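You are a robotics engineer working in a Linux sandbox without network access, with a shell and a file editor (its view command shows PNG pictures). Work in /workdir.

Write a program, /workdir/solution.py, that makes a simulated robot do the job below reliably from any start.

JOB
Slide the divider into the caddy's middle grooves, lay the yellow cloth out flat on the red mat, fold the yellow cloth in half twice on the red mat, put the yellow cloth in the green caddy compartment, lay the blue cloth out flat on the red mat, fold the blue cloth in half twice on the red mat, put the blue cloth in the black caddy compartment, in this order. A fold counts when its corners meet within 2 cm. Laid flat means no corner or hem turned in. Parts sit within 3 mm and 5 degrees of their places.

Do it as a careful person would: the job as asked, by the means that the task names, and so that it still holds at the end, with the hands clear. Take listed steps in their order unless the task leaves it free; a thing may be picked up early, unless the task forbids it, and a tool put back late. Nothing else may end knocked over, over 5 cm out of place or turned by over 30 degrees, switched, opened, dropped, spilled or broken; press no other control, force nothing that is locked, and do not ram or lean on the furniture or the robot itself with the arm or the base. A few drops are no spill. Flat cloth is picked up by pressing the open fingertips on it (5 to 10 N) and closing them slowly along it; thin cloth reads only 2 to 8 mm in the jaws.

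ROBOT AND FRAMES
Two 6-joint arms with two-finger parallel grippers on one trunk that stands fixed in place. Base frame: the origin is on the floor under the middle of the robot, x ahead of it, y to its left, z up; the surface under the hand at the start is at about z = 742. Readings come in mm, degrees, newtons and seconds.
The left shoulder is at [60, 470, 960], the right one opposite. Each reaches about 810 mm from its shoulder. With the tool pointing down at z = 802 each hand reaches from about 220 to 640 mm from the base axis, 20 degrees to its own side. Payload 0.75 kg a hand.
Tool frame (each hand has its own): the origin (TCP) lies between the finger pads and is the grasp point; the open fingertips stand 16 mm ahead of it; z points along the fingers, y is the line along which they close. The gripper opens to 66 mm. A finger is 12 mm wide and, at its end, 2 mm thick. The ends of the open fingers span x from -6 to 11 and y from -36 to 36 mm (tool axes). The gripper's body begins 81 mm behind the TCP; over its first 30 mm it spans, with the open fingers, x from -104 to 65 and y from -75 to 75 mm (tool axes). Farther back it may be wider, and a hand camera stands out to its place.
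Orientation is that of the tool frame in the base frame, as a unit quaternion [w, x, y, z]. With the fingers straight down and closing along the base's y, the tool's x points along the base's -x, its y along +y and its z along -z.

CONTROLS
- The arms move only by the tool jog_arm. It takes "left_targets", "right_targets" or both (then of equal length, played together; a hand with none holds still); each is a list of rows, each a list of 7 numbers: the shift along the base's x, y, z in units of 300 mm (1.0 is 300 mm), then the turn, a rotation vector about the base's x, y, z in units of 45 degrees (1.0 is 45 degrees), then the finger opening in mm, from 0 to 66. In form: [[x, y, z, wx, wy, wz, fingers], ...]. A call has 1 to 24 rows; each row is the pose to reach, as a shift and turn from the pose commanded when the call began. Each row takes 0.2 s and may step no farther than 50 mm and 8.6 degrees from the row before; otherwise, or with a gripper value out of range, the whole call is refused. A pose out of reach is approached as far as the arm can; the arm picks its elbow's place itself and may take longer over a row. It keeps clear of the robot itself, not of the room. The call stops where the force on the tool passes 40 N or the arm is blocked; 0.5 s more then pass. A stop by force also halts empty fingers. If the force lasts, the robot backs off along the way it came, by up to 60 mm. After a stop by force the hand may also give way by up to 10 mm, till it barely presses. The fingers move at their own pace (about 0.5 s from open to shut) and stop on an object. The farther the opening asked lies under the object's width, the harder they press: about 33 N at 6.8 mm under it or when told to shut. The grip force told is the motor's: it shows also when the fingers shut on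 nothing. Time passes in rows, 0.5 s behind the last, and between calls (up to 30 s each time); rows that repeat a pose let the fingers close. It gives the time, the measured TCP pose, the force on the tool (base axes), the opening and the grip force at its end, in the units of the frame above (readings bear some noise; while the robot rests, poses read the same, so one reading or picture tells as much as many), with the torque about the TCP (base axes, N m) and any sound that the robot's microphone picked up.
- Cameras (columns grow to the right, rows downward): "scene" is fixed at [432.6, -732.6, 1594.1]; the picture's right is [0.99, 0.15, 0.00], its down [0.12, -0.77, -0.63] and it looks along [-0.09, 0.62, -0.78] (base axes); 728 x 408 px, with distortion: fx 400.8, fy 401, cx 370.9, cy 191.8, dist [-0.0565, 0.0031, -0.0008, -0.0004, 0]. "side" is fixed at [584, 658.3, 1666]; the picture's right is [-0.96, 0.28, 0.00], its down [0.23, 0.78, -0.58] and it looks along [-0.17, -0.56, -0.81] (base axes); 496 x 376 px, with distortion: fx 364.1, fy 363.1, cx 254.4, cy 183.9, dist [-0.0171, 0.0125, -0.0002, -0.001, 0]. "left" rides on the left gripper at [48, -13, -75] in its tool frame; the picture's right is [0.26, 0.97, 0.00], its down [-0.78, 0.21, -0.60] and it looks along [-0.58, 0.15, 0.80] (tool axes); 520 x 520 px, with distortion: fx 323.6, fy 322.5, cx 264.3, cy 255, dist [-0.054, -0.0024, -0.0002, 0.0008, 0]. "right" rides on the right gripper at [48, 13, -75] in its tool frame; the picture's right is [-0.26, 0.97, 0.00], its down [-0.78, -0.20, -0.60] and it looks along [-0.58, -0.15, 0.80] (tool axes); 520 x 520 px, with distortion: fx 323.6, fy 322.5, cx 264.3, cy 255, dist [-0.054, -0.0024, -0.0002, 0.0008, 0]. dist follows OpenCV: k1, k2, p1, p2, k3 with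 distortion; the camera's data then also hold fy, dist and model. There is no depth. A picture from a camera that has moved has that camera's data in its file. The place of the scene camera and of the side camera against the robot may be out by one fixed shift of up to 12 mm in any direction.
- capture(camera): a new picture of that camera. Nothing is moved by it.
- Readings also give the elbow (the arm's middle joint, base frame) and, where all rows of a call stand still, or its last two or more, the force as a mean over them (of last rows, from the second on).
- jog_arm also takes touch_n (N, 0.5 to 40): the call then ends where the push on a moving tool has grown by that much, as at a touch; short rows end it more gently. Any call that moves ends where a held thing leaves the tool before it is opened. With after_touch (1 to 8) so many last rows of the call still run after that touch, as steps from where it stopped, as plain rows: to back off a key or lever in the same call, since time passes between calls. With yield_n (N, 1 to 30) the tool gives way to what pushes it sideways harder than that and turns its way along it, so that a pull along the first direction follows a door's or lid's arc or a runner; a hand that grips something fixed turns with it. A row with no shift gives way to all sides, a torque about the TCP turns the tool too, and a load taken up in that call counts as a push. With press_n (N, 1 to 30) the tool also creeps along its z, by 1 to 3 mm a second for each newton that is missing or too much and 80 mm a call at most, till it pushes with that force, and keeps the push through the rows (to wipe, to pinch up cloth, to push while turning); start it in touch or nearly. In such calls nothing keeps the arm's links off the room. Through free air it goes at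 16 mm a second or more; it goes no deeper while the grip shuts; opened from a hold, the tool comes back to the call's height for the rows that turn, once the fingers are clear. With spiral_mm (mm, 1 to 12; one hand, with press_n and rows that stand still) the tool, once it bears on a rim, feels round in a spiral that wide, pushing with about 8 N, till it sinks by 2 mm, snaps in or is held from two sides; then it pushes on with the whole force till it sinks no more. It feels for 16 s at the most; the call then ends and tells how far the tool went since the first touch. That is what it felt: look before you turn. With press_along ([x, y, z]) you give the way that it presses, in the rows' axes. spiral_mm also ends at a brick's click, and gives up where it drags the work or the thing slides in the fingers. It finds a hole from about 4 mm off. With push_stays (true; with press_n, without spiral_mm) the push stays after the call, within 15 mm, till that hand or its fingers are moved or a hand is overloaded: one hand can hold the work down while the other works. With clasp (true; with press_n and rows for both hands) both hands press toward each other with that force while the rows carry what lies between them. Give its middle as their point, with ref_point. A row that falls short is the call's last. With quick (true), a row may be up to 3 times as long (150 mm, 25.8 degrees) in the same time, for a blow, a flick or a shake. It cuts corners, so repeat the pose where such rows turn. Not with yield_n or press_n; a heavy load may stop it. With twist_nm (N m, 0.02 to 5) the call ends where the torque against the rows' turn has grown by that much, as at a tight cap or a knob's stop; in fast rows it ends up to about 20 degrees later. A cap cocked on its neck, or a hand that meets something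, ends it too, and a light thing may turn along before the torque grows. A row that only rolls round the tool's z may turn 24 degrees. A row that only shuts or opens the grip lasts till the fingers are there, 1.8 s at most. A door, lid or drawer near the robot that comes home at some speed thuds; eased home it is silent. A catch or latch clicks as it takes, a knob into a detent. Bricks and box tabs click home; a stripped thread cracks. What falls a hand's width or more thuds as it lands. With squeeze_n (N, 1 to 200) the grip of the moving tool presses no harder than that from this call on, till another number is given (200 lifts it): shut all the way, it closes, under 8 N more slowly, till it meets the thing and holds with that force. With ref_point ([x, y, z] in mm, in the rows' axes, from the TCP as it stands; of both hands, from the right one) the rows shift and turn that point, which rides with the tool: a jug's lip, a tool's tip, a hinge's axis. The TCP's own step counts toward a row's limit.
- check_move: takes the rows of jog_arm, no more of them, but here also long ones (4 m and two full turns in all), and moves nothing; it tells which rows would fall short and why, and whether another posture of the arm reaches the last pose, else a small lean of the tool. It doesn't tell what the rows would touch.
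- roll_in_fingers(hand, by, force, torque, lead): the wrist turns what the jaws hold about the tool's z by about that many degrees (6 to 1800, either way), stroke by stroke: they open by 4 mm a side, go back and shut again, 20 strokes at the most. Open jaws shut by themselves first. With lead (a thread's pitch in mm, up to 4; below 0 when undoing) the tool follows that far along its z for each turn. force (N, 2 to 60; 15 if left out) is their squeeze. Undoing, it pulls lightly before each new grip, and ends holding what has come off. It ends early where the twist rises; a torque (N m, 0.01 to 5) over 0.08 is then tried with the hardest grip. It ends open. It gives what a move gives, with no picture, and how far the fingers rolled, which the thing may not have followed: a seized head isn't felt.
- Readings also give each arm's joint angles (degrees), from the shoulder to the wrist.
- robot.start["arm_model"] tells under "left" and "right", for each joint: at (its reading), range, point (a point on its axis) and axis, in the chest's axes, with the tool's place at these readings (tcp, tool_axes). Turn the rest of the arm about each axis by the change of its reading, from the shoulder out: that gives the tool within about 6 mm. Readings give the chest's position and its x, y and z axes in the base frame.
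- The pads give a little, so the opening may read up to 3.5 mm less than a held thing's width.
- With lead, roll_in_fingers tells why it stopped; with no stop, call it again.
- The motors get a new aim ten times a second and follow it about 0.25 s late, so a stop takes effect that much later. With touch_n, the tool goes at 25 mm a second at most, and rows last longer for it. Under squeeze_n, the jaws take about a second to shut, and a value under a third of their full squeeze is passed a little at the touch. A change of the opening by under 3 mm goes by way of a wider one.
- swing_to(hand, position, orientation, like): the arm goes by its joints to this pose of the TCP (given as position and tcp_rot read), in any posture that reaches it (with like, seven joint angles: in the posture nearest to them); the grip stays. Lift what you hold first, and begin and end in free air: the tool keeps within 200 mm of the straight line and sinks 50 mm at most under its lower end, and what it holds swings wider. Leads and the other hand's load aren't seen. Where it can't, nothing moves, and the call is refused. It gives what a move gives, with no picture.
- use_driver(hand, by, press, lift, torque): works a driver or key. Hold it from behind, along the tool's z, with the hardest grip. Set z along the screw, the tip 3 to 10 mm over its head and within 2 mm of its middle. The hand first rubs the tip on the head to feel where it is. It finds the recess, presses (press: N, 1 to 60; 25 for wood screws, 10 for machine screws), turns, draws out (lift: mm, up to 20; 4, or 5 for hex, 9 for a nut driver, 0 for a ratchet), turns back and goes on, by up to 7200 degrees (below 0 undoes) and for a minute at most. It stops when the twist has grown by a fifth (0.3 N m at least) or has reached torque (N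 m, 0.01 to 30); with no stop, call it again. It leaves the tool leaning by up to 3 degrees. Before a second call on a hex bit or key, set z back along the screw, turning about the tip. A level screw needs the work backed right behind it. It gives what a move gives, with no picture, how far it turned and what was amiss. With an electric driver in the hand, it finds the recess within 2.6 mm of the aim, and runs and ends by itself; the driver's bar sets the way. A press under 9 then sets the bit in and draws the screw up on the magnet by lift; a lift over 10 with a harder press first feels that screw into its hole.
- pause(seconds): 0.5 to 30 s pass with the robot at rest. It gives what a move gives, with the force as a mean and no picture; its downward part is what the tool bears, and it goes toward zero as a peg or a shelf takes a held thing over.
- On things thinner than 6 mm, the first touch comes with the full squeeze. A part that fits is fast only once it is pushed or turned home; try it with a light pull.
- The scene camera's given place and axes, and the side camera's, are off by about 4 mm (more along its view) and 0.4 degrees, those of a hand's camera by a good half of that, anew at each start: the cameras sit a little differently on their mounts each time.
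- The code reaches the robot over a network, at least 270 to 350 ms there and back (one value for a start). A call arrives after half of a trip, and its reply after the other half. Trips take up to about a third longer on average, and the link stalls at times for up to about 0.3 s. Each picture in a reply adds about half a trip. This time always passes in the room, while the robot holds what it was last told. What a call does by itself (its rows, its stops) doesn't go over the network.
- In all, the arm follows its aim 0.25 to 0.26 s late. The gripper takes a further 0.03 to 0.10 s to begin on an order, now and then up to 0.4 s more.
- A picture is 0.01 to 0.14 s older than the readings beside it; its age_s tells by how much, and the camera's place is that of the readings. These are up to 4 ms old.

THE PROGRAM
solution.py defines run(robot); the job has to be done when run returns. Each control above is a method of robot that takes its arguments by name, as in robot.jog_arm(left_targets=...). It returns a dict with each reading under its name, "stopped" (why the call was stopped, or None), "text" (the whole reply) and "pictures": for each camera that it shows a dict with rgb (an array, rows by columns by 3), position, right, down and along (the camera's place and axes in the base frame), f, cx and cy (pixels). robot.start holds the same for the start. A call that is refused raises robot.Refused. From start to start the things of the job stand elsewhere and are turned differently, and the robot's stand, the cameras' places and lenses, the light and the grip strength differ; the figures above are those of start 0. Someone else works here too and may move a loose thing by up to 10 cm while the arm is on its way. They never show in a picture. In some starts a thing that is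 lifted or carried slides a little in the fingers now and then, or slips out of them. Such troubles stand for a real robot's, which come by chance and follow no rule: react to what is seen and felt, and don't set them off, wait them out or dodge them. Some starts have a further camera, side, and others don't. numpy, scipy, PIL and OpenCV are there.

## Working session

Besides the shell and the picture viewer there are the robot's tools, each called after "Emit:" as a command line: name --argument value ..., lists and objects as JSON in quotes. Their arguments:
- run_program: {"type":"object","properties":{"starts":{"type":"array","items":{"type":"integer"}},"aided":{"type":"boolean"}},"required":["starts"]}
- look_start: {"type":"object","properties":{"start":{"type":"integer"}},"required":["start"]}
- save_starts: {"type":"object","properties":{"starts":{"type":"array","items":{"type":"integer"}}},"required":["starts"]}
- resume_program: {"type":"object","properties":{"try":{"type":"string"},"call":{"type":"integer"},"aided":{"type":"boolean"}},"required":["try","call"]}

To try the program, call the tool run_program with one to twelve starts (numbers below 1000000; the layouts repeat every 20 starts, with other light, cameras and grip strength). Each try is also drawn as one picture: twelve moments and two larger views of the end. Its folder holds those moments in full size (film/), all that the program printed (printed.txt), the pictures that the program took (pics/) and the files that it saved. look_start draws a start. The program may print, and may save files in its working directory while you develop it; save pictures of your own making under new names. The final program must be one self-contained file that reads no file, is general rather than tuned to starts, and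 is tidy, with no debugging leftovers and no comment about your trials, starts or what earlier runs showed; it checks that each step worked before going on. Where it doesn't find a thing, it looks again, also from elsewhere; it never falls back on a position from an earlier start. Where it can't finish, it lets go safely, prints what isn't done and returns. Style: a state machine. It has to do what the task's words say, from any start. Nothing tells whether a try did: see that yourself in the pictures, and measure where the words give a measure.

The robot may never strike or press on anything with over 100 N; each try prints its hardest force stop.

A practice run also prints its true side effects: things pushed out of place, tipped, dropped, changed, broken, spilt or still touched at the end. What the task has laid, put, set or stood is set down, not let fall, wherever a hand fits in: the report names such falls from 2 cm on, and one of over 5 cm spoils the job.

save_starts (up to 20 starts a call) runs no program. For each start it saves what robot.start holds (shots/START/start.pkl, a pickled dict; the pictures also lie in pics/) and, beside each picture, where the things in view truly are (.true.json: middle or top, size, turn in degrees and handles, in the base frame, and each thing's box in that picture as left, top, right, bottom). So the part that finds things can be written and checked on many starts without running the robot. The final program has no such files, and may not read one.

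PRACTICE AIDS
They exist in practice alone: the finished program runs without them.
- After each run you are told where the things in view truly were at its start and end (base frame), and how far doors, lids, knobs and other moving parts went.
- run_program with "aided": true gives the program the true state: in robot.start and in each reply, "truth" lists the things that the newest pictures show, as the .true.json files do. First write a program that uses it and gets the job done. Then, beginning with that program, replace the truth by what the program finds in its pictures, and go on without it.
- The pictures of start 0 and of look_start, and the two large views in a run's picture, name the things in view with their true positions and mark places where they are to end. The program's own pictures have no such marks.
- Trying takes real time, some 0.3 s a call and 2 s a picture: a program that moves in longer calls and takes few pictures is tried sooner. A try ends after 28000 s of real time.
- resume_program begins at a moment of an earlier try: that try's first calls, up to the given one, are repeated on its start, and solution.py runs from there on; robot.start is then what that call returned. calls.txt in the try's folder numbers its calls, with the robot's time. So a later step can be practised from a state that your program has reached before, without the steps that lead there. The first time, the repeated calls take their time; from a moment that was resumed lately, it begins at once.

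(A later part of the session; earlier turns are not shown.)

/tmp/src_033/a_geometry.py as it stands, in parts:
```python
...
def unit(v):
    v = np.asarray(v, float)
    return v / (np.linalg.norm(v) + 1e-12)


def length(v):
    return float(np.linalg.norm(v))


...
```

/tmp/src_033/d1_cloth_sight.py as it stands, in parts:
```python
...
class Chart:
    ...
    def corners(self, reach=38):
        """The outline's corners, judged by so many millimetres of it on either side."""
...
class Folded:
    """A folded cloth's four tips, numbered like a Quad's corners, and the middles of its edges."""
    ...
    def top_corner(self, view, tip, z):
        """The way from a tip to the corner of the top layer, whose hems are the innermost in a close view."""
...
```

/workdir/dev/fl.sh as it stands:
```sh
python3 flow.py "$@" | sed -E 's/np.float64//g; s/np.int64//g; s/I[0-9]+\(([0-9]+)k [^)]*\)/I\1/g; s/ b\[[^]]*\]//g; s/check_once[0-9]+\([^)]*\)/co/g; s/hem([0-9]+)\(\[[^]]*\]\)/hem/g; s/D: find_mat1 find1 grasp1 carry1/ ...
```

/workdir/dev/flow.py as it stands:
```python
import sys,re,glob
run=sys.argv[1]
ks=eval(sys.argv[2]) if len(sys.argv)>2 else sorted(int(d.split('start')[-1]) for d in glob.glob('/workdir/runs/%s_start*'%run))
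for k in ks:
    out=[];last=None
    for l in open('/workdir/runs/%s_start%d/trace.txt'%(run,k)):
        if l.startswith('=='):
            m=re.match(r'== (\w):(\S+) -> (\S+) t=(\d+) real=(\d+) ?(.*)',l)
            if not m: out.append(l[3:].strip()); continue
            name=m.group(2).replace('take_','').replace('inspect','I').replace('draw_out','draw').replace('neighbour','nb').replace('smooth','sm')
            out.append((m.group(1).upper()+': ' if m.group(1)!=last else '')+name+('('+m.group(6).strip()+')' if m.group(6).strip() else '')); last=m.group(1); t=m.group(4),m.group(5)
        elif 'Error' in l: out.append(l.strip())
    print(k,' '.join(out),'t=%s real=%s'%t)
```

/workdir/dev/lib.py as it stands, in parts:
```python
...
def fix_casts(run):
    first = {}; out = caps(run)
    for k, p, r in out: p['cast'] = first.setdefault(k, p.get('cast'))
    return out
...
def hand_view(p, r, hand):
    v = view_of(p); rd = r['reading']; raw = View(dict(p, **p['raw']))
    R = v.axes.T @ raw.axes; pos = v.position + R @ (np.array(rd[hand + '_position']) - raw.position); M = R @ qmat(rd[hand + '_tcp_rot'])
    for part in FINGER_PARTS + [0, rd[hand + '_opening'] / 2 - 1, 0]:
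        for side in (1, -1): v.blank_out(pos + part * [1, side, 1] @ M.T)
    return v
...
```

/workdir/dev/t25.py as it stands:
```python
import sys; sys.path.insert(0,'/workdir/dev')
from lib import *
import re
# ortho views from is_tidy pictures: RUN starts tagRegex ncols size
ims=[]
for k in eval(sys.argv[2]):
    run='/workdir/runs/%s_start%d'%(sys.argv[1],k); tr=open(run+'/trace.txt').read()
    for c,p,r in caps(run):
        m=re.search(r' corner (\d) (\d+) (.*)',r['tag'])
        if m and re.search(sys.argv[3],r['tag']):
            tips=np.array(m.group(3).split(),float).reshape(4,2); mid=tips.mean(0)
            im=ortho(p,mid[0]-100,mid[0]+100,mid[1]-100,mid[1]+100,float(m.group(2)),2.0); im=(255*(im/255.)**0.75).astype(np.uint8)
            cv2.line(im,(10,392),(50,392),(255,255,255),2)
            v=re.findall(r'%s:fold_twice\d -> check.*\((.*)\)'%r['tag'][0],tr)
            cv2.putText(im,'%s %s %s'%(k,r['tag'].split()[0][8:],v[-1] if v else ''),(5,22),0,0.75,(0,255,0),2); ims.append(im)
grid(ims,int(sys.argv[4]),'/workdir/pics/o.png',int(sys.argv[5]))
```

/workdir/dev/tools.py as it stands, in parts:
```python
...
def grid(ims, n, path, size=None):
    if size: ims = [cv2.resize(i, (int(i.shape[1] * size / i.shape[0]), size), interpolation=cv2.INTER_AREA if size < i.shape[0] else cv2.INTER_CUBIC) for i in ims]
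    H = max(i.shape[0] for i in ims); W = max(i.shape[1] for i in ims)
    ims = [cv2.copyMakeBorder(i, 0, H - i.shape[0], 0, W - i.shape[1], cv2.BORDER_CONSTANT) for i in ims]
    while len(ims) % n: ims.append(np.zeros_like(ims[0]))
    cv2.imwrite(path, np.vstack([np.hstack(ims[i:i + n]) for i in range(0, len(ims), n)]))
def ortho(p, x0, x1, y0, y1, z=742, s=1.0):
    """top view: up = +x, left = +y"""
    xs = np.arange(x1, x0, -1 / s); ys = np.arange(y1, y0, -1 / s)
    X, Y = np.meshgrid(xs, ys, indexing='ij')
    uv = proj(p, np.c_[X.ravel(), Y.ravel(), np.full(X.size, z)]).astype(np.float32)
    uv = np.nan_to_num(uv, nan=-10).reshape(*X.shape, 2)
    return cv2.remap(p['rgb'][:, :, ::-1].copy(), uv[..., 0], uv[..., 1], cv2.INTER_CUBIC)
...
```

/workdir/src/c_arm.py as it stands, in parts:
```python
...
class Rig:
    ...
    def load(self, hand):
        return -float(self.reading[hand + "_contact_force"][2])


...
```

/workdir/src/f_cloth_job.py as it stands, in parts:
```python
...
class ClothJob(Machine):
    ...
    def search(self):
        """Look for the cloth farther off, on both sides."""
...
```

Emit:
run_program --starts '[270,271,272,273,274,275,276,277,278,279,280,281]' --aided true

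```text
start 270: the program ran to its end; ended at 447 s after 207 calls; force stops 0; side effects: none; picture: runs/034_start270/film.png
truly, at the start (base frame, mm): divider middle [356.0, -254.0, 770.0], turned -8.0 degrees; yellow cloth middle [319.0, 320.0, 761.0]; red mat top [400.0, 0.0, 742.0], turned -90.0 degrees; green caddy compartment top [297.0, -405.0, 747.0], turned -90.0 degrees; blue cloth middle [538.0, 335.0, 757.0]; black caddy compartment top [513.0, -405.0, 747.0], turned -90.0 degrees; slotted rest middle [356.0, -254.0, 749.0], turned -8.0 degrees
truly, at the end (base frame, mm): divider middle [356.0, -254.0, 770.0], turned -8.0 degrees; yellow cloth middle [320.0, 319.0, 761.0]; red mat top [400.0, 0.0, 742.0], turned -90.0 degrees; green caddy compartment top [297.0, -405.0, 747.0], turned -90.0 degrees; blue cloth middle [407.0, 10.0, 747.0]; black caddy compartment top [513.0, -405.0, 747.0], turned -90.0 degrees; wooden caddy middle [405.0, -405.0, 761.0], turned -90.0 degrees; slotted rest middle [356.0, -254.0, 749.0], turned -8.0 degrees; battery tea light middle [270.0, -660.0, 758.0], turned -90.0 degrees
The job is done.

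start 271: the program ran to its end; ended at 477 s after 216 calls; force stops 0; side effects: none; picture: runs/034_start271/film.png
truly, at the start (base frame, mm): divider middle [333.0, -190.0, 770.0], turned 1.0 degrees; yellow cloth middle [369.0, 370.0, 761.0]; red mat top [450.0, 50.0, 742.0], turned -90.0 degrees; green caddy compartment top [347.0, -355.0, 747.0], turned -90.0 degrees; blue cloth middle [588.0, 385.0, 757.0]; black caddy compartment top [563.0, -355.0, 747.0], turned -90.0 degrees; slotted rest middle [333.0, -190.0, 749.0], turned 1.0 degrees; wooden caddy middle [455.0, -355.0, 761.0], turned -90.0 degrees
truly, at the end (base frame, mm): divider middle [333.0, -190.0, 770.0], turned 1.0 degrees; yellow cloth middle [369.0, 369.0, 761.0]; red mat top [450.0, 50.0, 742.0], turned -90.0 degrees; green caddy compartment top [347.0, -355.0, 747.0], turned -90.0 degrees; blue cloth middle [387.0, 26.0, 745.0]; black caddy compartment top [563.0, -355.0, 747.0], turned -90.0 degrees; wooden caddy middle [455.0, -355.0, 761.0], turned -90.0 degrees; battery tea light middle [320.0, -610.0, 758.0], turned -90.0 degrees; slotted rest middle [333.0, -190.0, 749.0], turned 1.0 degrees; house wall middle [320.0, -705.0, 771.0], turned -90.0 degrees; toadstool roof middle [490.0, -665.0, 768.0], turned -90.0 degrees
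The job is done.

start 272: the program ran to its end; ended at 489 s after 228 calls; force stops 0; side effects: none; picture: runs/034_start272/film.png
truly, at the start (base frame, mm): divider middle [296.0, -251.0, 770.0], turned 8.0 degrees; yellow cloth middle [319.0, 320.0, 761.0]; red mat top [400.0, 0.0, 742.0], turned -90.0 degrees; green caddy compartment top [297.0, -405.0, 747.0], turned -90.0 degrees; blue cloth middle [538.0, 335.0, 757.0]; black caddy compartment top [513.0, -405.0, 747.0], turned -90.0 degrees; slotted rest middle [296.0, -251.0, 749.0], turned 8.0 degrees
truly, at the end (base frame, mm): divider middle [296.0, -251.0, 770.0], turned 8.0 degrees; yellow cloth middle [319.0, 319.0, 761.0]; red mat top [400.0, 0.0, 742.0], turned -90.0 degrees; green caddy compartment top [297.0, -405.0, 747.0], turned -90.0 degrees; blue cloth middle [498.0, -143.0, 760.0]; black caddy compartment top [513.0, -405.0, 747.0], turned -90.0 degrees; wooden caddy middle [405.0, -405.0, 761.0], turned -90.0 degrees; slotted rest middle [296.0, -251.0, 749.0], turned 8.0 degrees; battery tea light middle [270.0, -660.0, 758.0], turned -90.0 degrees; toadstool roof middle [440.0, -715.0, 768.0], turned -90.0 degrees
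Not done: laying out, folding and stowing the blue cloth

start 273: the program ran to its end; ended at 549 s after 241 calls; force stops 0; side effects: none; picture: runs/034_start273/film.png
truly, at the start (base frame, mm): divider middle [336.0, -243.0, 770.0], turned 5.0 degrees; yellow cloth middle [369.0, 320.0, 761.0]; red mat top [450.0, 0.0, 742.0], turned -90.0 degrees; green caddy compartment top [347.0, -405.0, 747.0], turned -90.0 degrees; blue cloth middle [588.0, 335.0, 757.0]; black caddy compartment top [563.0, -405.0, 747.0], turned -90.0 degrees; slotted rest middle [336.0, -243.0, 749.0], turned 5.0 degrees; wooden caddy middle [455.0, -405.0, 761.0], turned -90.0 degrees
truly, at the end (base frame, mm): divider middle [336.0, -243.0, 770.0], turned 5.0 degrees; yellow cloth middle [460.0, 12.0, 745.0]; red mat top [450.0, 0.0, 742.0], turned -90.0 degrees; green caddy compartment top [347.0, -405.0, 747.0], turned -90.0 degrees; blue cloth middle [588.0, 335.0, 757.0]; black caddy compartment top [563.0, -405.0, 747.0], turned -90.0 degrees; wooden caddy middle [455.0, -405.0, 761.0], turned -90.0 degrees; slotted rest middle [336.0, -243.0, 749.0], turned 5.0 degrees; battery tea light middle [320.0, -660.0, 758.0], turned -90.0 degrees
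Not done: laying out, folding and stowing the yellow cloth

start 274: the program ran to its end; ended at 493 s after 210 calls; force stops 0; side effects: none; picture: runs/034_start274/film.png
truly, at the start (base frame, mm): divider middle [423.0, -242.0, 770.0], turned -3.0 degrees; yellow cloth middle [319.0, 320.0, 761.0]; red mat top [400.0, 0.0, 742.0], turned -90.0 degrees; green caddy compartment top [297.0, -405.0, 747.0], turned -90.0 degrees; blue cloth middle [538.0, 335.0, 757.0]; black caddy compartment top [513.0, -405.0, 747.0], turned -90.0 degrees; slotted rest middle [423.0, -242.0, 749.0], turned -3.0 degrees; wooden caddy middle [405.0, -405.0, 761.0], turned -90.0 degrees
truly, at the end (base frame, mm): divider middle [423.0, -242.0, 770.0], turned -3.0 degrees; yellow cloth middle [319.0, 319.0, 761.0]; red mat top [400.0, 0.0, 742.0], turned -90.0 degrees; green caddy compartment top [297.0, -405.0, 747.0], turned -90.0 degrees; blue cloth middle [534.0, -21.0, 750.0]; black caddy compartment top [513.0, -405.0, 747.0], turned -90.0 degrees; wooden caddy middle [405.0, -405.0, 761.0], turned -90.0 degrees; slotted rest middle [423.0, -242.0, 749.0], turned -3.0 degrees; battery tea light middle [270.0, -660.0, 758.0], turned -90.0 degrees
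Not done: laying out, folding and stowing the blue cloth

start 275: the program ran to its end; ended at 482 s after 217 calls; force stops 0; side effects: none; picture: runs/034_start275/film.png
truly, at the start (base frame, mm): divider middle [369.0, -237.0, 770.0], turned 0.0 degrees; yellow cloth middle [319.0, 320.0, 761.0]; red mat top [400.0, 0.0, 742.0], turned -90.0 degrees; green caddy compartment top [297.0, -405.0, 747.0], turned -90.0 degrees; blue cloth middle [538.0, 335.0, 757.0]; black caddy compartment top [513.0, -405.0, 747.0], turned -90.0 degrees; slotted rest middle [369.0, -237.0, 749.0], turned 0.0 degrees; wooden caddy middle [405.0, -405.0, 761.0], turned -90.0 degrees
truly, at the end (base frame, mm): divider middle [369.0, -237.0, 770.0], turned 0.0 degrees; yellow cloth middle [320.0, 319.0, 761.0]; red mat top [400.0, 0.0, 742.0], turned -90.0 degrees; green caddy compartment top [297.0, -405.0, 747.0], turned -90.0 degrees; blue cloth middle [491.0, 4.0, 747.0]; black caddy compartment top [513.0, -405.0, 747.0], turned -90.0 degrees; wooden caddy middle [405.0, -405.0, 761.0], turned -90.0 degrees; slotted rest middle [369.0, -237.0, 749.0], turned 0.0 degrees; battery tea light middle [270.0, -660.0, 758.0], turned -90.0 degrees
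Not done: laying out, folding and stowing the blue cloth

start 276: the program ran to its end; ended at 494 s after 228 calls; force stops 0; side effects: none; picture: runs/034_start276/film.png
truly, at the start (base frame, mm): divider middle [321.0, -254.0, 770.0], turned 9.0 degrees; yellow cloth middle [319.0, 320.0, 761.0]; red mat top [400.0, 0.0, 742.0], turned -90.0 degrees; green caddy compartment top [297.0, -405.0, 747.0], turned -90.0 degrees; blue cloth middle [538.0, 335.0, 757.0]; black caddy compartment top [513.0, -405.0, 747.0], turned -90.0 degrees; slotted rest middle [321.0, -254.0, 749.0], turned 9.0 degrees
truly, at the end (base frame, mm): divider middle [321.0, -254.0, 770.0], turned 9.0 degrees; yellow cloth middle [320.0, 319.0, 761.0]; red mat top [400.0, 0.0, 742.0], turned -90.0 degrees; green caddy compartment top [297.0, -405.0, 747.0], turned -90.0 degrees; blue cloth middle [549.0, -104.0, 756.0]; black caddy compartment top [513.0, -405.0, 747.0], turned -90.0 degrees; wooden caddy middle [405.0, -405.0, 761.0], turned -90.0 degrees; slotted rest middle [321.0, -254.0, 749.0], turned 9.0 degrees; battery tea light middle [270.0, -660.0, 758.0], turned -90.0 degrees; toadstool roof middle [440.0, -715.0, 768.0], turned -90.0 degrees
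Not done: laying out, folding and stowing the blue cloth

start 277: the program ran to its end; ended at 522 s after 258 calls; force stops 0; side effects: none; picture: runs/034_start277/film.png
truly, at the start (base frame, mm): divider middle [344.0, -245.0, 770.0], turned -1.0 degrees; yellow cloth middle [319.0, 320.0, 761.0]; red mat top [400.0, 0.0, 742.0], turned -90.0 degrees; green caddy compartment top [297.0, -405.0, 747.0], turned -90.0 degrees; blue cloth middle [538.0, 335.0, 757.0]; black caddy compartment top [513.0, -405.0, 747.0], turned -90.0 degrees; slotted rest middle [344.0, -245.0, 749.0], turned -1.0 degrees; wooden caddy middle [405.0, -405.0, 761.0], turned -90.0 degrees
truly, at the end (base frame, mm): divider middle [344.0, -245.0, 770.0], turned -1.0 degrees; yellow cloth middle [457.0, -100.0, 749.0]; red mat top [400.0, 0.0, 742.0], turned -90.0 degrees; green caddy compartment top [297.0, -405.0, 747.0], turned -90.0 degrees; blue cloth middle [538.0, 335.0, 757.0]; black caddy compartment top [513.0, -405.0, 747.0], turned -90.0 degrees; wooden caddy middle [405.0, -405.0, 761.0], turned -90.0 degrees; slotted rest middle [344.0, -245.0, 749.0], turned -1.0 degrees; battery tea light middle [270.0, -660.0, 758.0], turned -90.0 degrees
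Not done: laying out, folding and stowing the yellow cloth

start 278: the program ran to its end; ended at 499 s after 224 calls; force stops 0; side effects: none; picture: runs/034_start278/film.png
truly, at the start (base frame, mm): divider middle [372.0, -246.0, 770.0], turned -3.0 degrees; yellow cloth middle [319.0, 320.0, 761.0]; red mat top [400.0, 0.0, 742.0], turned -90.0 degrees; green caddy compartment top [297.0, -405.0, 747.0], turned -90.0 degrees; blue cloth middle [538.0, 335.0, 757.0]; black caddy compartment top [513.0, -405.0, 747.0], turned -90.0 degrees; slotted rest middle [372.0, -246.0, 749.0], turned -3.0 degrees; wooden caddy middle [405.0, -405.0, 761.0], turned -90.0 degrees
truly, at the end (base frame, mm): divider middle [372.0, -246.0, 770.0], turned -3.0 degrees; yellow cloth middle [319.0, 319.0, 761.0]; red mat top [400.0, 0.0, 742.0], turned -90.0 degrees; green caddy compartment top [297.0, -405.0, 747.0], turned -90.0 degrees; blue cloth middle [497.0, 62.0, 758.0]; black caddy compartment top [513.0, -405.0, 747.0], turned -90.0 degrees; wooden caddy middle [405.0, -405.0, 761.0], turned -90.0 degrees; slotted rest middle [372.0, -246.0, 749.0], turned -3.0 degrees; battery tea light middle [270.0, -660.0, 758.0], turned -90.0 degrees; toadstool roof middle [440.0, -715.0, 768.0], turned -90.0 degrees
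Not done: laying out, folding and stowing the blue cloth

start 279: the program ran to its end; ended at 538 s after 247 calls; force stops 0; side effects: none; picture: runs/034_start279/film.png
truly, at the start (base frame, mm): divider middle [347.0, -206.0, 770.0], turned 0.0 degrees; yellow cloth middle [369.0, 370.0, 761.0]; red mat top [450.0, 50.0, 742.0], turned -90.0 degrees; green caddy compartment top [347.0, -355.0, 747.0], turned -90.0 degrees; blue cloth middle [588.0, 385.0, 757.0]; black caddy compartment top [563.0, -355.0, 747.0], turned -90.0 degrees; slotted rest middle [347.0, -206.0, 749.0], turned 0.0 degrees
truly, at the end (base frame, mm): divider middle [347.0, -206.0, 770.0], turned 0.0 degrees; yellow cloth middle [369.0, 369.0, 761.0]; red mat top [450.0, 50.0, 742.0], turned -90.0 degrees; green caddy compartment top [347.0, -355.0, 747.0], turned -90.0 degrees; blue cloth middle [408.0, -61.0, 745.0]; black caddy compartment top [563.0, -355.0, 747.0], turned -90.0 degrees; wooden caddy middle [455.0, -355.0, 761.0], turned -90.0 degrees; battery tea light middle [320.0, -610.0, 758.0], turned -90.0 degrees; slotted rest middle [347.0, -206.0, 749.0], turned 0.0 degrees; house wall middle [320.0, -705.0, 771.0], turned -90.0 degrees; toadstool roof middle [490.0, -665.0, 768.0], turned -90.0 degrees
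Not done: laying out, folding and stowing the blue cloth

start 280: the program ran to its end; ended at 518 s after 230 calls; force stops 0; side effects: none; picture: runs/034_start280/film.png
truly, at the start (base frame, mm): divider middle [337.0, -197.0, 770.0], turned 7.0 degrees; yellow cloth middle [369.0, 370.0, 761.0]; red mat top [450.0, 50.0, 742.0], turned -90.0 degrees; green caddy compartment top [347.0, -355.0, 747.0], turned -90.0 degrees; blue cloth middle [588.0, 385.0, 757.0]; black caddy compartment top [563.0, -355.0, 747.0], turned -90.0 degrees; slotted rest middle [337.0, -197.0, 749.0], turned 7.0 degrees; wooden caddy middle [455.0, -355.0, 761.0], turned -90.0 degrees
truly, at the end (base frame, mm): divider middle [337.0, -197.0, 770.0], turned 7.0 degrees; yellow cloth middle [370.0, 369.0, 761.0]; red mat top [450.0, 50.0, 742.0], turned -90.0 degrees; green caddy compartment top [347.0, -355.0, 747.0], turned -90.0 degrees; blue cloth middle [416.0, -44.0, 747.0]; black caddy compartment top [563.0, -355.0, 747.0], turned -90.0 degrees; wooden caddy middle [455.0, -355.0, 761.0], turned -90.0 degrees; slotted rest middle [337.0, -197.0, 749.0], turned 7.0 degrees; battery tea light middle [320.0, -610.0, 758.0], turned -90.0 degrees; toadstool roof middle [490.0, -665.0, 768.0], turned -90.0 degrees; house wall middle [320.0, -705.0, 771.0], turned -90.0 degrees
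Not done: laying out, folding and stowing the blue cloth

start 281: the program ran to its end; ended at 443 s after 209 calls; force stops 0; side effects: none; picture: runs/034_start281/film.png
truly, at the start (base frame, mm): divider middle [334.0, -242.0, 770.0], turned 2.0 degrees; yellow cloth middle [319.0, 320.0, 761.0]; red mat top [400.0, 0.0, 742.0], turned -90.0 degrees; green caddy compartment top [297.0, -405.0, 747.0], turned -90.0 degrees; blue cloth middle [538.0, 335.0, 757.0]; black caddy compartment top [513.0, -405.0, 747.0], turned -90.0 degrees; slotted rest middle [334.0, -242.0, 749.0], turned 2.0 degrees
truly, at the end (base frame, mm): divider middle [334.0, -242.0, 770.0], turned 2.0 degrees; yellow cloth middle [319.0, 319.0, 761.0]; red mat top [400.0, 0.0, 742.0], turned -90.0 degrees; green caddy compartment top [297.0, -405.0, 747.0], turned -90.0 degrees; blue cloth middle [356.0, 5.0, 747.0]; black caddy compartment top [513.0, -405.0, 747.0], turned -90.0 degrees; wooden caddy middle [405.0, -405.0, 761.0], turned -90.0 degrees; slotted rest middle [334.0, -242.0, 749.0], turned 2.0 degrees; battery tea light middle [270.0, -660.0, 758.0], turned -90.0 degrees; toadstool roof middle [440.0, -715.0, 768.0], turned -90.0 degrees
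The job is done.
```

```bash
cd /workdir/dev && sh fl.sh 034; cd ../runs; for k in $(seq 270 281); do echo -n "$k "; grep -hE "PINCH .:(take_hem|take_crease|peel|take_beneath)" 034_start$k/trace.txt | sed -E "s/PINCH .:(take_)?//; s/\[\('[a-z]*', //; s/True //; s/, [0-9.]+, \[/ [/; s/, [-0-9.]+\]\)\]/]/" | tr '\n' ' '; echo; done; grep -h "MOVE\|Error" 034_start*/trace.txt | cut -c1-150; cd ../dev; rm -f ../pics/o.png; python t25.py 034 "range(270,282)" "twice1 " 6 300
```

```text
270 D: find_mat1 set_divider1 B: I27 any draw t326 draw t331 nb I72 sm I78 unroll I87 comb@2 I88 fold_once co bare_hem hem1 crease1 fold_twice1 ct(21.8k [143 142 133 147] [-0, 4]) peel1 beneath1 I57 sm I70 I7 t=438 real=1346
271 D: find_mat1 set_divider1 B: I28 any draw t339 nb I72 sm I79 unroll I88 comb@2 I88 fold_once co bare_hem hem1 crease1 fold_twice1 ct(22.3k [144 145 138 151] [-0, 8]) peel1 draw t309 nb I64 sm I79 I7 t=468 real=1486
272 D: find_mat1 set_divider1 B: I28 any draw t338 nb I76 sm I78 unroll I88 comb@2 I87 comb@2 I87 pull I88 turn_out@2 I88 fold_once co bare_hem hem1 crease1 fold_twice1 ct(22.3k [148 146 135 150] [-0, 7]) I20 any draw tail2(None) draw tail3(None) gather1 peel1 CLOCK beneath1 t=479 real=1565
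273 D: find_mat1 set_divider1 Y: I24 any draw t317 nb I38 any draw t352 nb I70 sm I75 unroll I79 pull I83 unroll I80 pull I81 sm I80 sm I78 unroll I74 sm I78 unroll I76 any CLOCK draw t=539 real=1471
274 D: find_mat1 set_divider1 B: I28 any draw t340 nb I77 sm I78 unroll I87 comb@2 I88 fold_once co bare_hem hem1 crease1 fold_twice1 ct(22.1k [136 147 136 144] [0, 0]) peel1 beneath1 I45 any draw t275 CLOCK draw t=479 real=1508
275 D: find_mat1 set_divider1 B: I29 any draw t336 nb I70 sm I71 unroll I87 pull I87 comb@2 I88 fold_once co bare_hem hem1 crease1 fold_twice1 ct(22.1k [142 146 136 150] [-0, 5]) peel1 draw t295 draw t305 nb CLOCK I7 t=476 real=1505
276 D: find_mat1 set_divider1 B: I27 any draw t327 draw t329 nb I74 sm I77 unroll I87 pull I87 comb@2 I88 fold_once co bare_hem hem1 bare_hem hem2 crease1 fold_twice1 ct(23.9k [150 140 128 151] [-3, 29]) I23 any draw t209 draw t239 CLOCK draw t=484 real=1529
277 D: find_mat1 set_divider1 Y: I25 any draw t309 nb I60 sm I72 unroll I84 pull I86 unroll I85 comb@0 I86 comb@0 I85 pull I85 sm I77 unroll I88 comb@0 I88 fold_once co bare_hem hem1 crease1 fold_twice1 ct(23.8k [137 157 134 151] [1, 11]) peel1 beneath1 CLOCK draw t=512 real=1506
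278 D: find_mat1 set_divider1 B: I28 any draw t338 nb I74 sm I77 unroll I88 pull I88 comb@2 I88 fold_once co bare_hem hem1 crease1 fold_twice1 ct(22.6k [153 144 139 142] [2, 59]) peel1 beneath1 draw t249 draw t304 draw CLOCK tail4 t=490 real=1506
279 D: find_mat1 set_divider1 B: I28 any draw t328 nb I74 sm I79 unroll I88 comb@2 I88 comb@2 I88 turn_out@2 I88 comb@2 I88 turn_out@2 I88 comb@2 I88 pull I88 turn_out@2 I88 pull I88 fold_once co bare_hem hem1 crease1 fold_twice1 ct(22.3k [145 144 138 149] [0, 8]) CLOCK peel1 t=532 real=1414
280 D: find_mat1 set_divider1 B: I28 any draw t335 nb I72 any draw t369 nb I69 sm I73 unroll I86 pull I86 unroll I87 comb@0 I87 comb@2 I88 fold_once co bare_hem hem1 bare_hem hem2 crease1 fold_twice1 ct(21.8k [146 142 133 152] [0, 11]) CLOCK I10 t=511 real=1495
281 D: find_mat1 set_divider1 B: I27 any draw t340 nb I75 sm I79 unroll I87 comb@2 I88 fold_once co bare_hem hem1 crease1 fold_twice1 ct(22.0k [147 148 135 151] [0, 0]) peel1 beneath1 I52 sm I58 sm I52 I8 t=434 real=1372
270 hem1 1.3 [5.4, 4.4] crease1 1.3 [-3.5, -2.5] peel1 1.9 [3.4, 3.1] beneath1 1.8 [0.3, -5.7] 
271 hem1 1.7 [0.7, 1.2] crease1 1.9 [0.4, -0.6] peel1 1.7 [2.9, 1.0] 
272 hem1 1.6 [3.3, 1.4] crease1 1.4 [0.8, -4.0] peel1 2.9 [1.9, 5.0] 
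273 
274 hem1 1.6 [2.2, 0.1] crease1 1.9 [-2.8, -1.6] peel1 9.0 [1.6, 7.8] beneath1 1.5 [3.7, -4.1] 
275 hem1 1.3 [-0.1, 2.3] crease1 1.5 [-0.9, -0.5] peel1 1.6 [2.4, 0.3] 
276 hem2 1.9 [-0.6, 3.7] crease1 False 0.3 [1.6, -0.2] crease1 1.6 [2.5, -2.1] 
277 hem1 1.6 [3.4, 0.8] crease1 1.8 [-3.8, -1.2] peel1 2.0 [-0.1, 2.5] beneath1 False 48.0 [18.5, 8.0] beneath1 False 48.0 [23.6, 1.3] beneath1 False 48.0 [20.8, 2.1] 
278 hem1 1.6 [1.7, 3.1] crease1 8.1 [-1.2, -2.2] peel1 2.1 [0.6, 2.3] beneath1 False 47.6 [-25.3, 58.2] beneath1 False 47.6 [-19.1, 59.0] beneath1 False 47.6 [-19.2, 57.4] 
279 hem1 1.5 [0.3, 0.7] crease1 1.7 [0.1, -1.8] 
280 hem2 1.4 [1.4, 0.9] crease1 2.0 [3.1, -0.9] 
281 hem1 1.7 [1.5, 3.3] crease1 1.9 [0.1, -4.0] peel1 1.7 [-0.6, 1.3] beneath1 2.6 [2.6, -8.5] 
   MOVE y:take_beneath1 take_beneath.take.pinch.pinch.touch_down out of reach
   MOVE y:take_beneath1 take_beneath.take.pinch.pinch.touch_down out of reach
   MOVE y:take_beneath1 take_beneath.take.pinch.pinch.touch_down out of reach
   MOVE b:take_beneath1 take_beneath.take.pinch.pinch.touch_down the other arm is in the way
   MOVE b:take_beneath1 take_beneath.take.pinch.pinch.touch_down the other arm is in the way
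   MOVE b:take_beneath1 take_beneath.take.pinch.pinch.touch_down the other arm is in the way
```

View /workdir/pics/o.png

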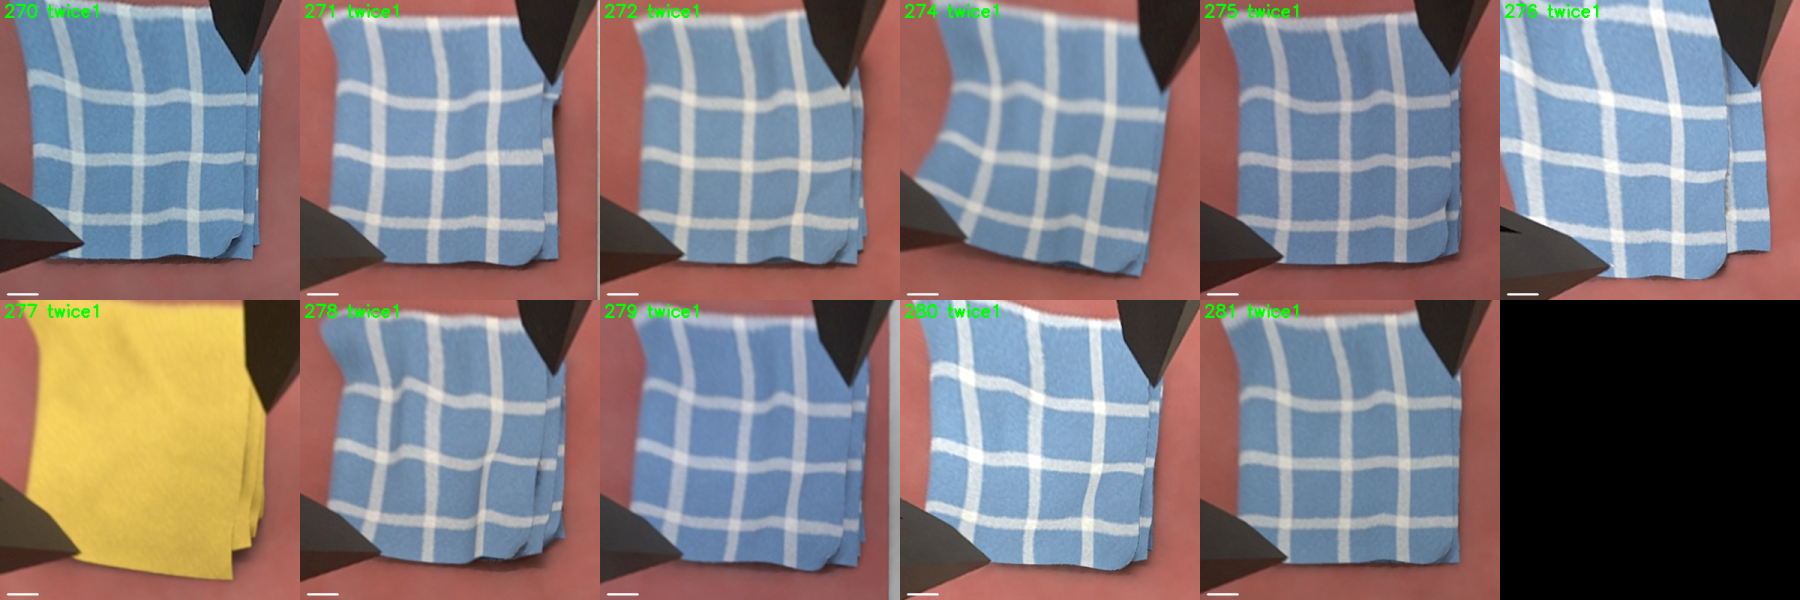

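```bash
cd /workdir/dev; cat > t30.py <<'E'
from lib import *
import re, os
items=[]
for run in sorted(glob.glob('/workdir/runs/03[1-4]_start*')):
    for c,p,r in fix_casts(run):
        m=re.search(r' corner (\d) (\d+) (.*)',r['tag'])
        if m: items.append((run[-3:]+' '+r['tag'][0]+' '+r['tag'].split()[0][8:],p,{'reading':r['reading']},int(m.group(1)),float(m.group(2)),np.array(m.group(3).split(),float).reshape(4,2)))
pickle.dump(items,open('/tmp/corners.pkl','wb')); print(len(items),[i[0] for i in items])
E
python t30.py; cat > t31.py <<'E'
from lib import *
import re,sys
ims=[]
for name,p,r,tip,z,tips in pickle.load(open('/tmp/corners.pkl','rb')):
    if not re.search(sys.argv[1],name): continue
    c=tips[tip]+22*unit(tips.mean(0)-tips[tip]); S=4.0
    im=ortho(p,c[0]-40,c[0]+40,c[1]-40,c[1]+40,z,S); im=(255*(im/255.)**0.75).astype(np.uint8)
    P=lambda xy:(int((c[1]+40-xy[1])*S),int((c[0]+40-xy[0])*S))
    f=Folded.__new__(Folded); f.tips=tips; v=hand_view(p,r,'right')
    if hasattr(f,'corner_pair'): lo,top=f.corner_pair(v,tip,z,'yellow' if name[4]=='y' else 'blue')
    else: lo=tips[tip]; top=lo+f.top_corner(v,tip,z)
    cv2.circle(im,P(lo),4,(255,0,255),1); cv2.circle(im,P(top),4,(0,255,0),1)
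    cv2.line(im,(10,312),(90,312),(255,255,255),2)
    cv2.putText(im,'%s %.0f'%(name,length(top-lo)),(5,22),0,0.75,(0,255,0),2); ims.append(im)
grid(ims,int(sys.argv[2]),'/workdir/pics/o.png',int(sys.argv[3]))
E
rm -f ../pics/o.png; python t31.py "^2(5[89]|[678])" 8 245
```

```text
110 ['234 y twice1', '234 y twice2', '234 y stowed1', '234 y stowed2', '235 y twice2', '237 y twice1', '237 y twice2', '237 y stowed1', '237 y stowed2', '237 y stowed3', '237 b twice1', '237 b twice2', '237 b twice3', '237 b twice4', '237 b twice5', '237 b twice6', '237 b twice7', '237 b twice8', '237 b twice9', '238 y twice1', '238 y stowed1', '238 y stowed2', '238 y stowed3', '238 y stowed4', '240 y twice1', '240 y twice2', '240 y stowed1', '240 b twice1', '242 y twice1', '242 y twice2', '242 y stowed1', '242 y stowed2', '242 b twice1', '242 b stowed1', '243 y twice1', '243 y twice2', '243 y twice3', '244 y twice1', '244 y twice2', '244 y twice3', '244 y twice4', '244 y twice5', '244 y twice6', '244 y twice7', '244 y twice8', '244 y twice9', '244 y twice10', '245 y twice1', '245 y twice2', '245 y twice3', '245 y stowed1', '245 y stowed2', '245 y stowed3', '245 y stowed4', '245 b twice1', '246 y twice1', '246 y stowed1', '247 y twice1', '247 y stowed1', '252 b twice1', '253 b twice1', '253 b stowed1', '254 b twice1', '254 b stowed1', '255 b twice1', '255 b stowed1', '256 y twice1', '256 y stowed1', '257 y twice1', '257 y stowed1', '258 y twice1', '258 y twice2', '258 y stowed1', '260 y twice1', '260 y stowed1', '260 b twice1', '260 b stowed1', '261 y twice1', '261 y twice2', '261 y twice3', '263 y twice1', '263 y stowed1', '263 b twice1', '263 b stowed1', '264 y twice1', '264 y stowed1', '266 y twice1', '266 y stowed1', '266 b twice1', '266 b stowed1', '267 y twice1', '267 y stowed1', '267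 y stowed2', '267 y stowed3', '269 y twice1', '269 y stowed1', '269 b twice1', '269 b stowed1', '269 b stowed2', '270 b twice1', '271 b twice1', '272 b twice1', '274 b twice1', '275 b twice1', '276 b twice1', '277 y twice1', '278 b twice1', '279 b twice1', '280 b twice1', '281 b twice1']
```

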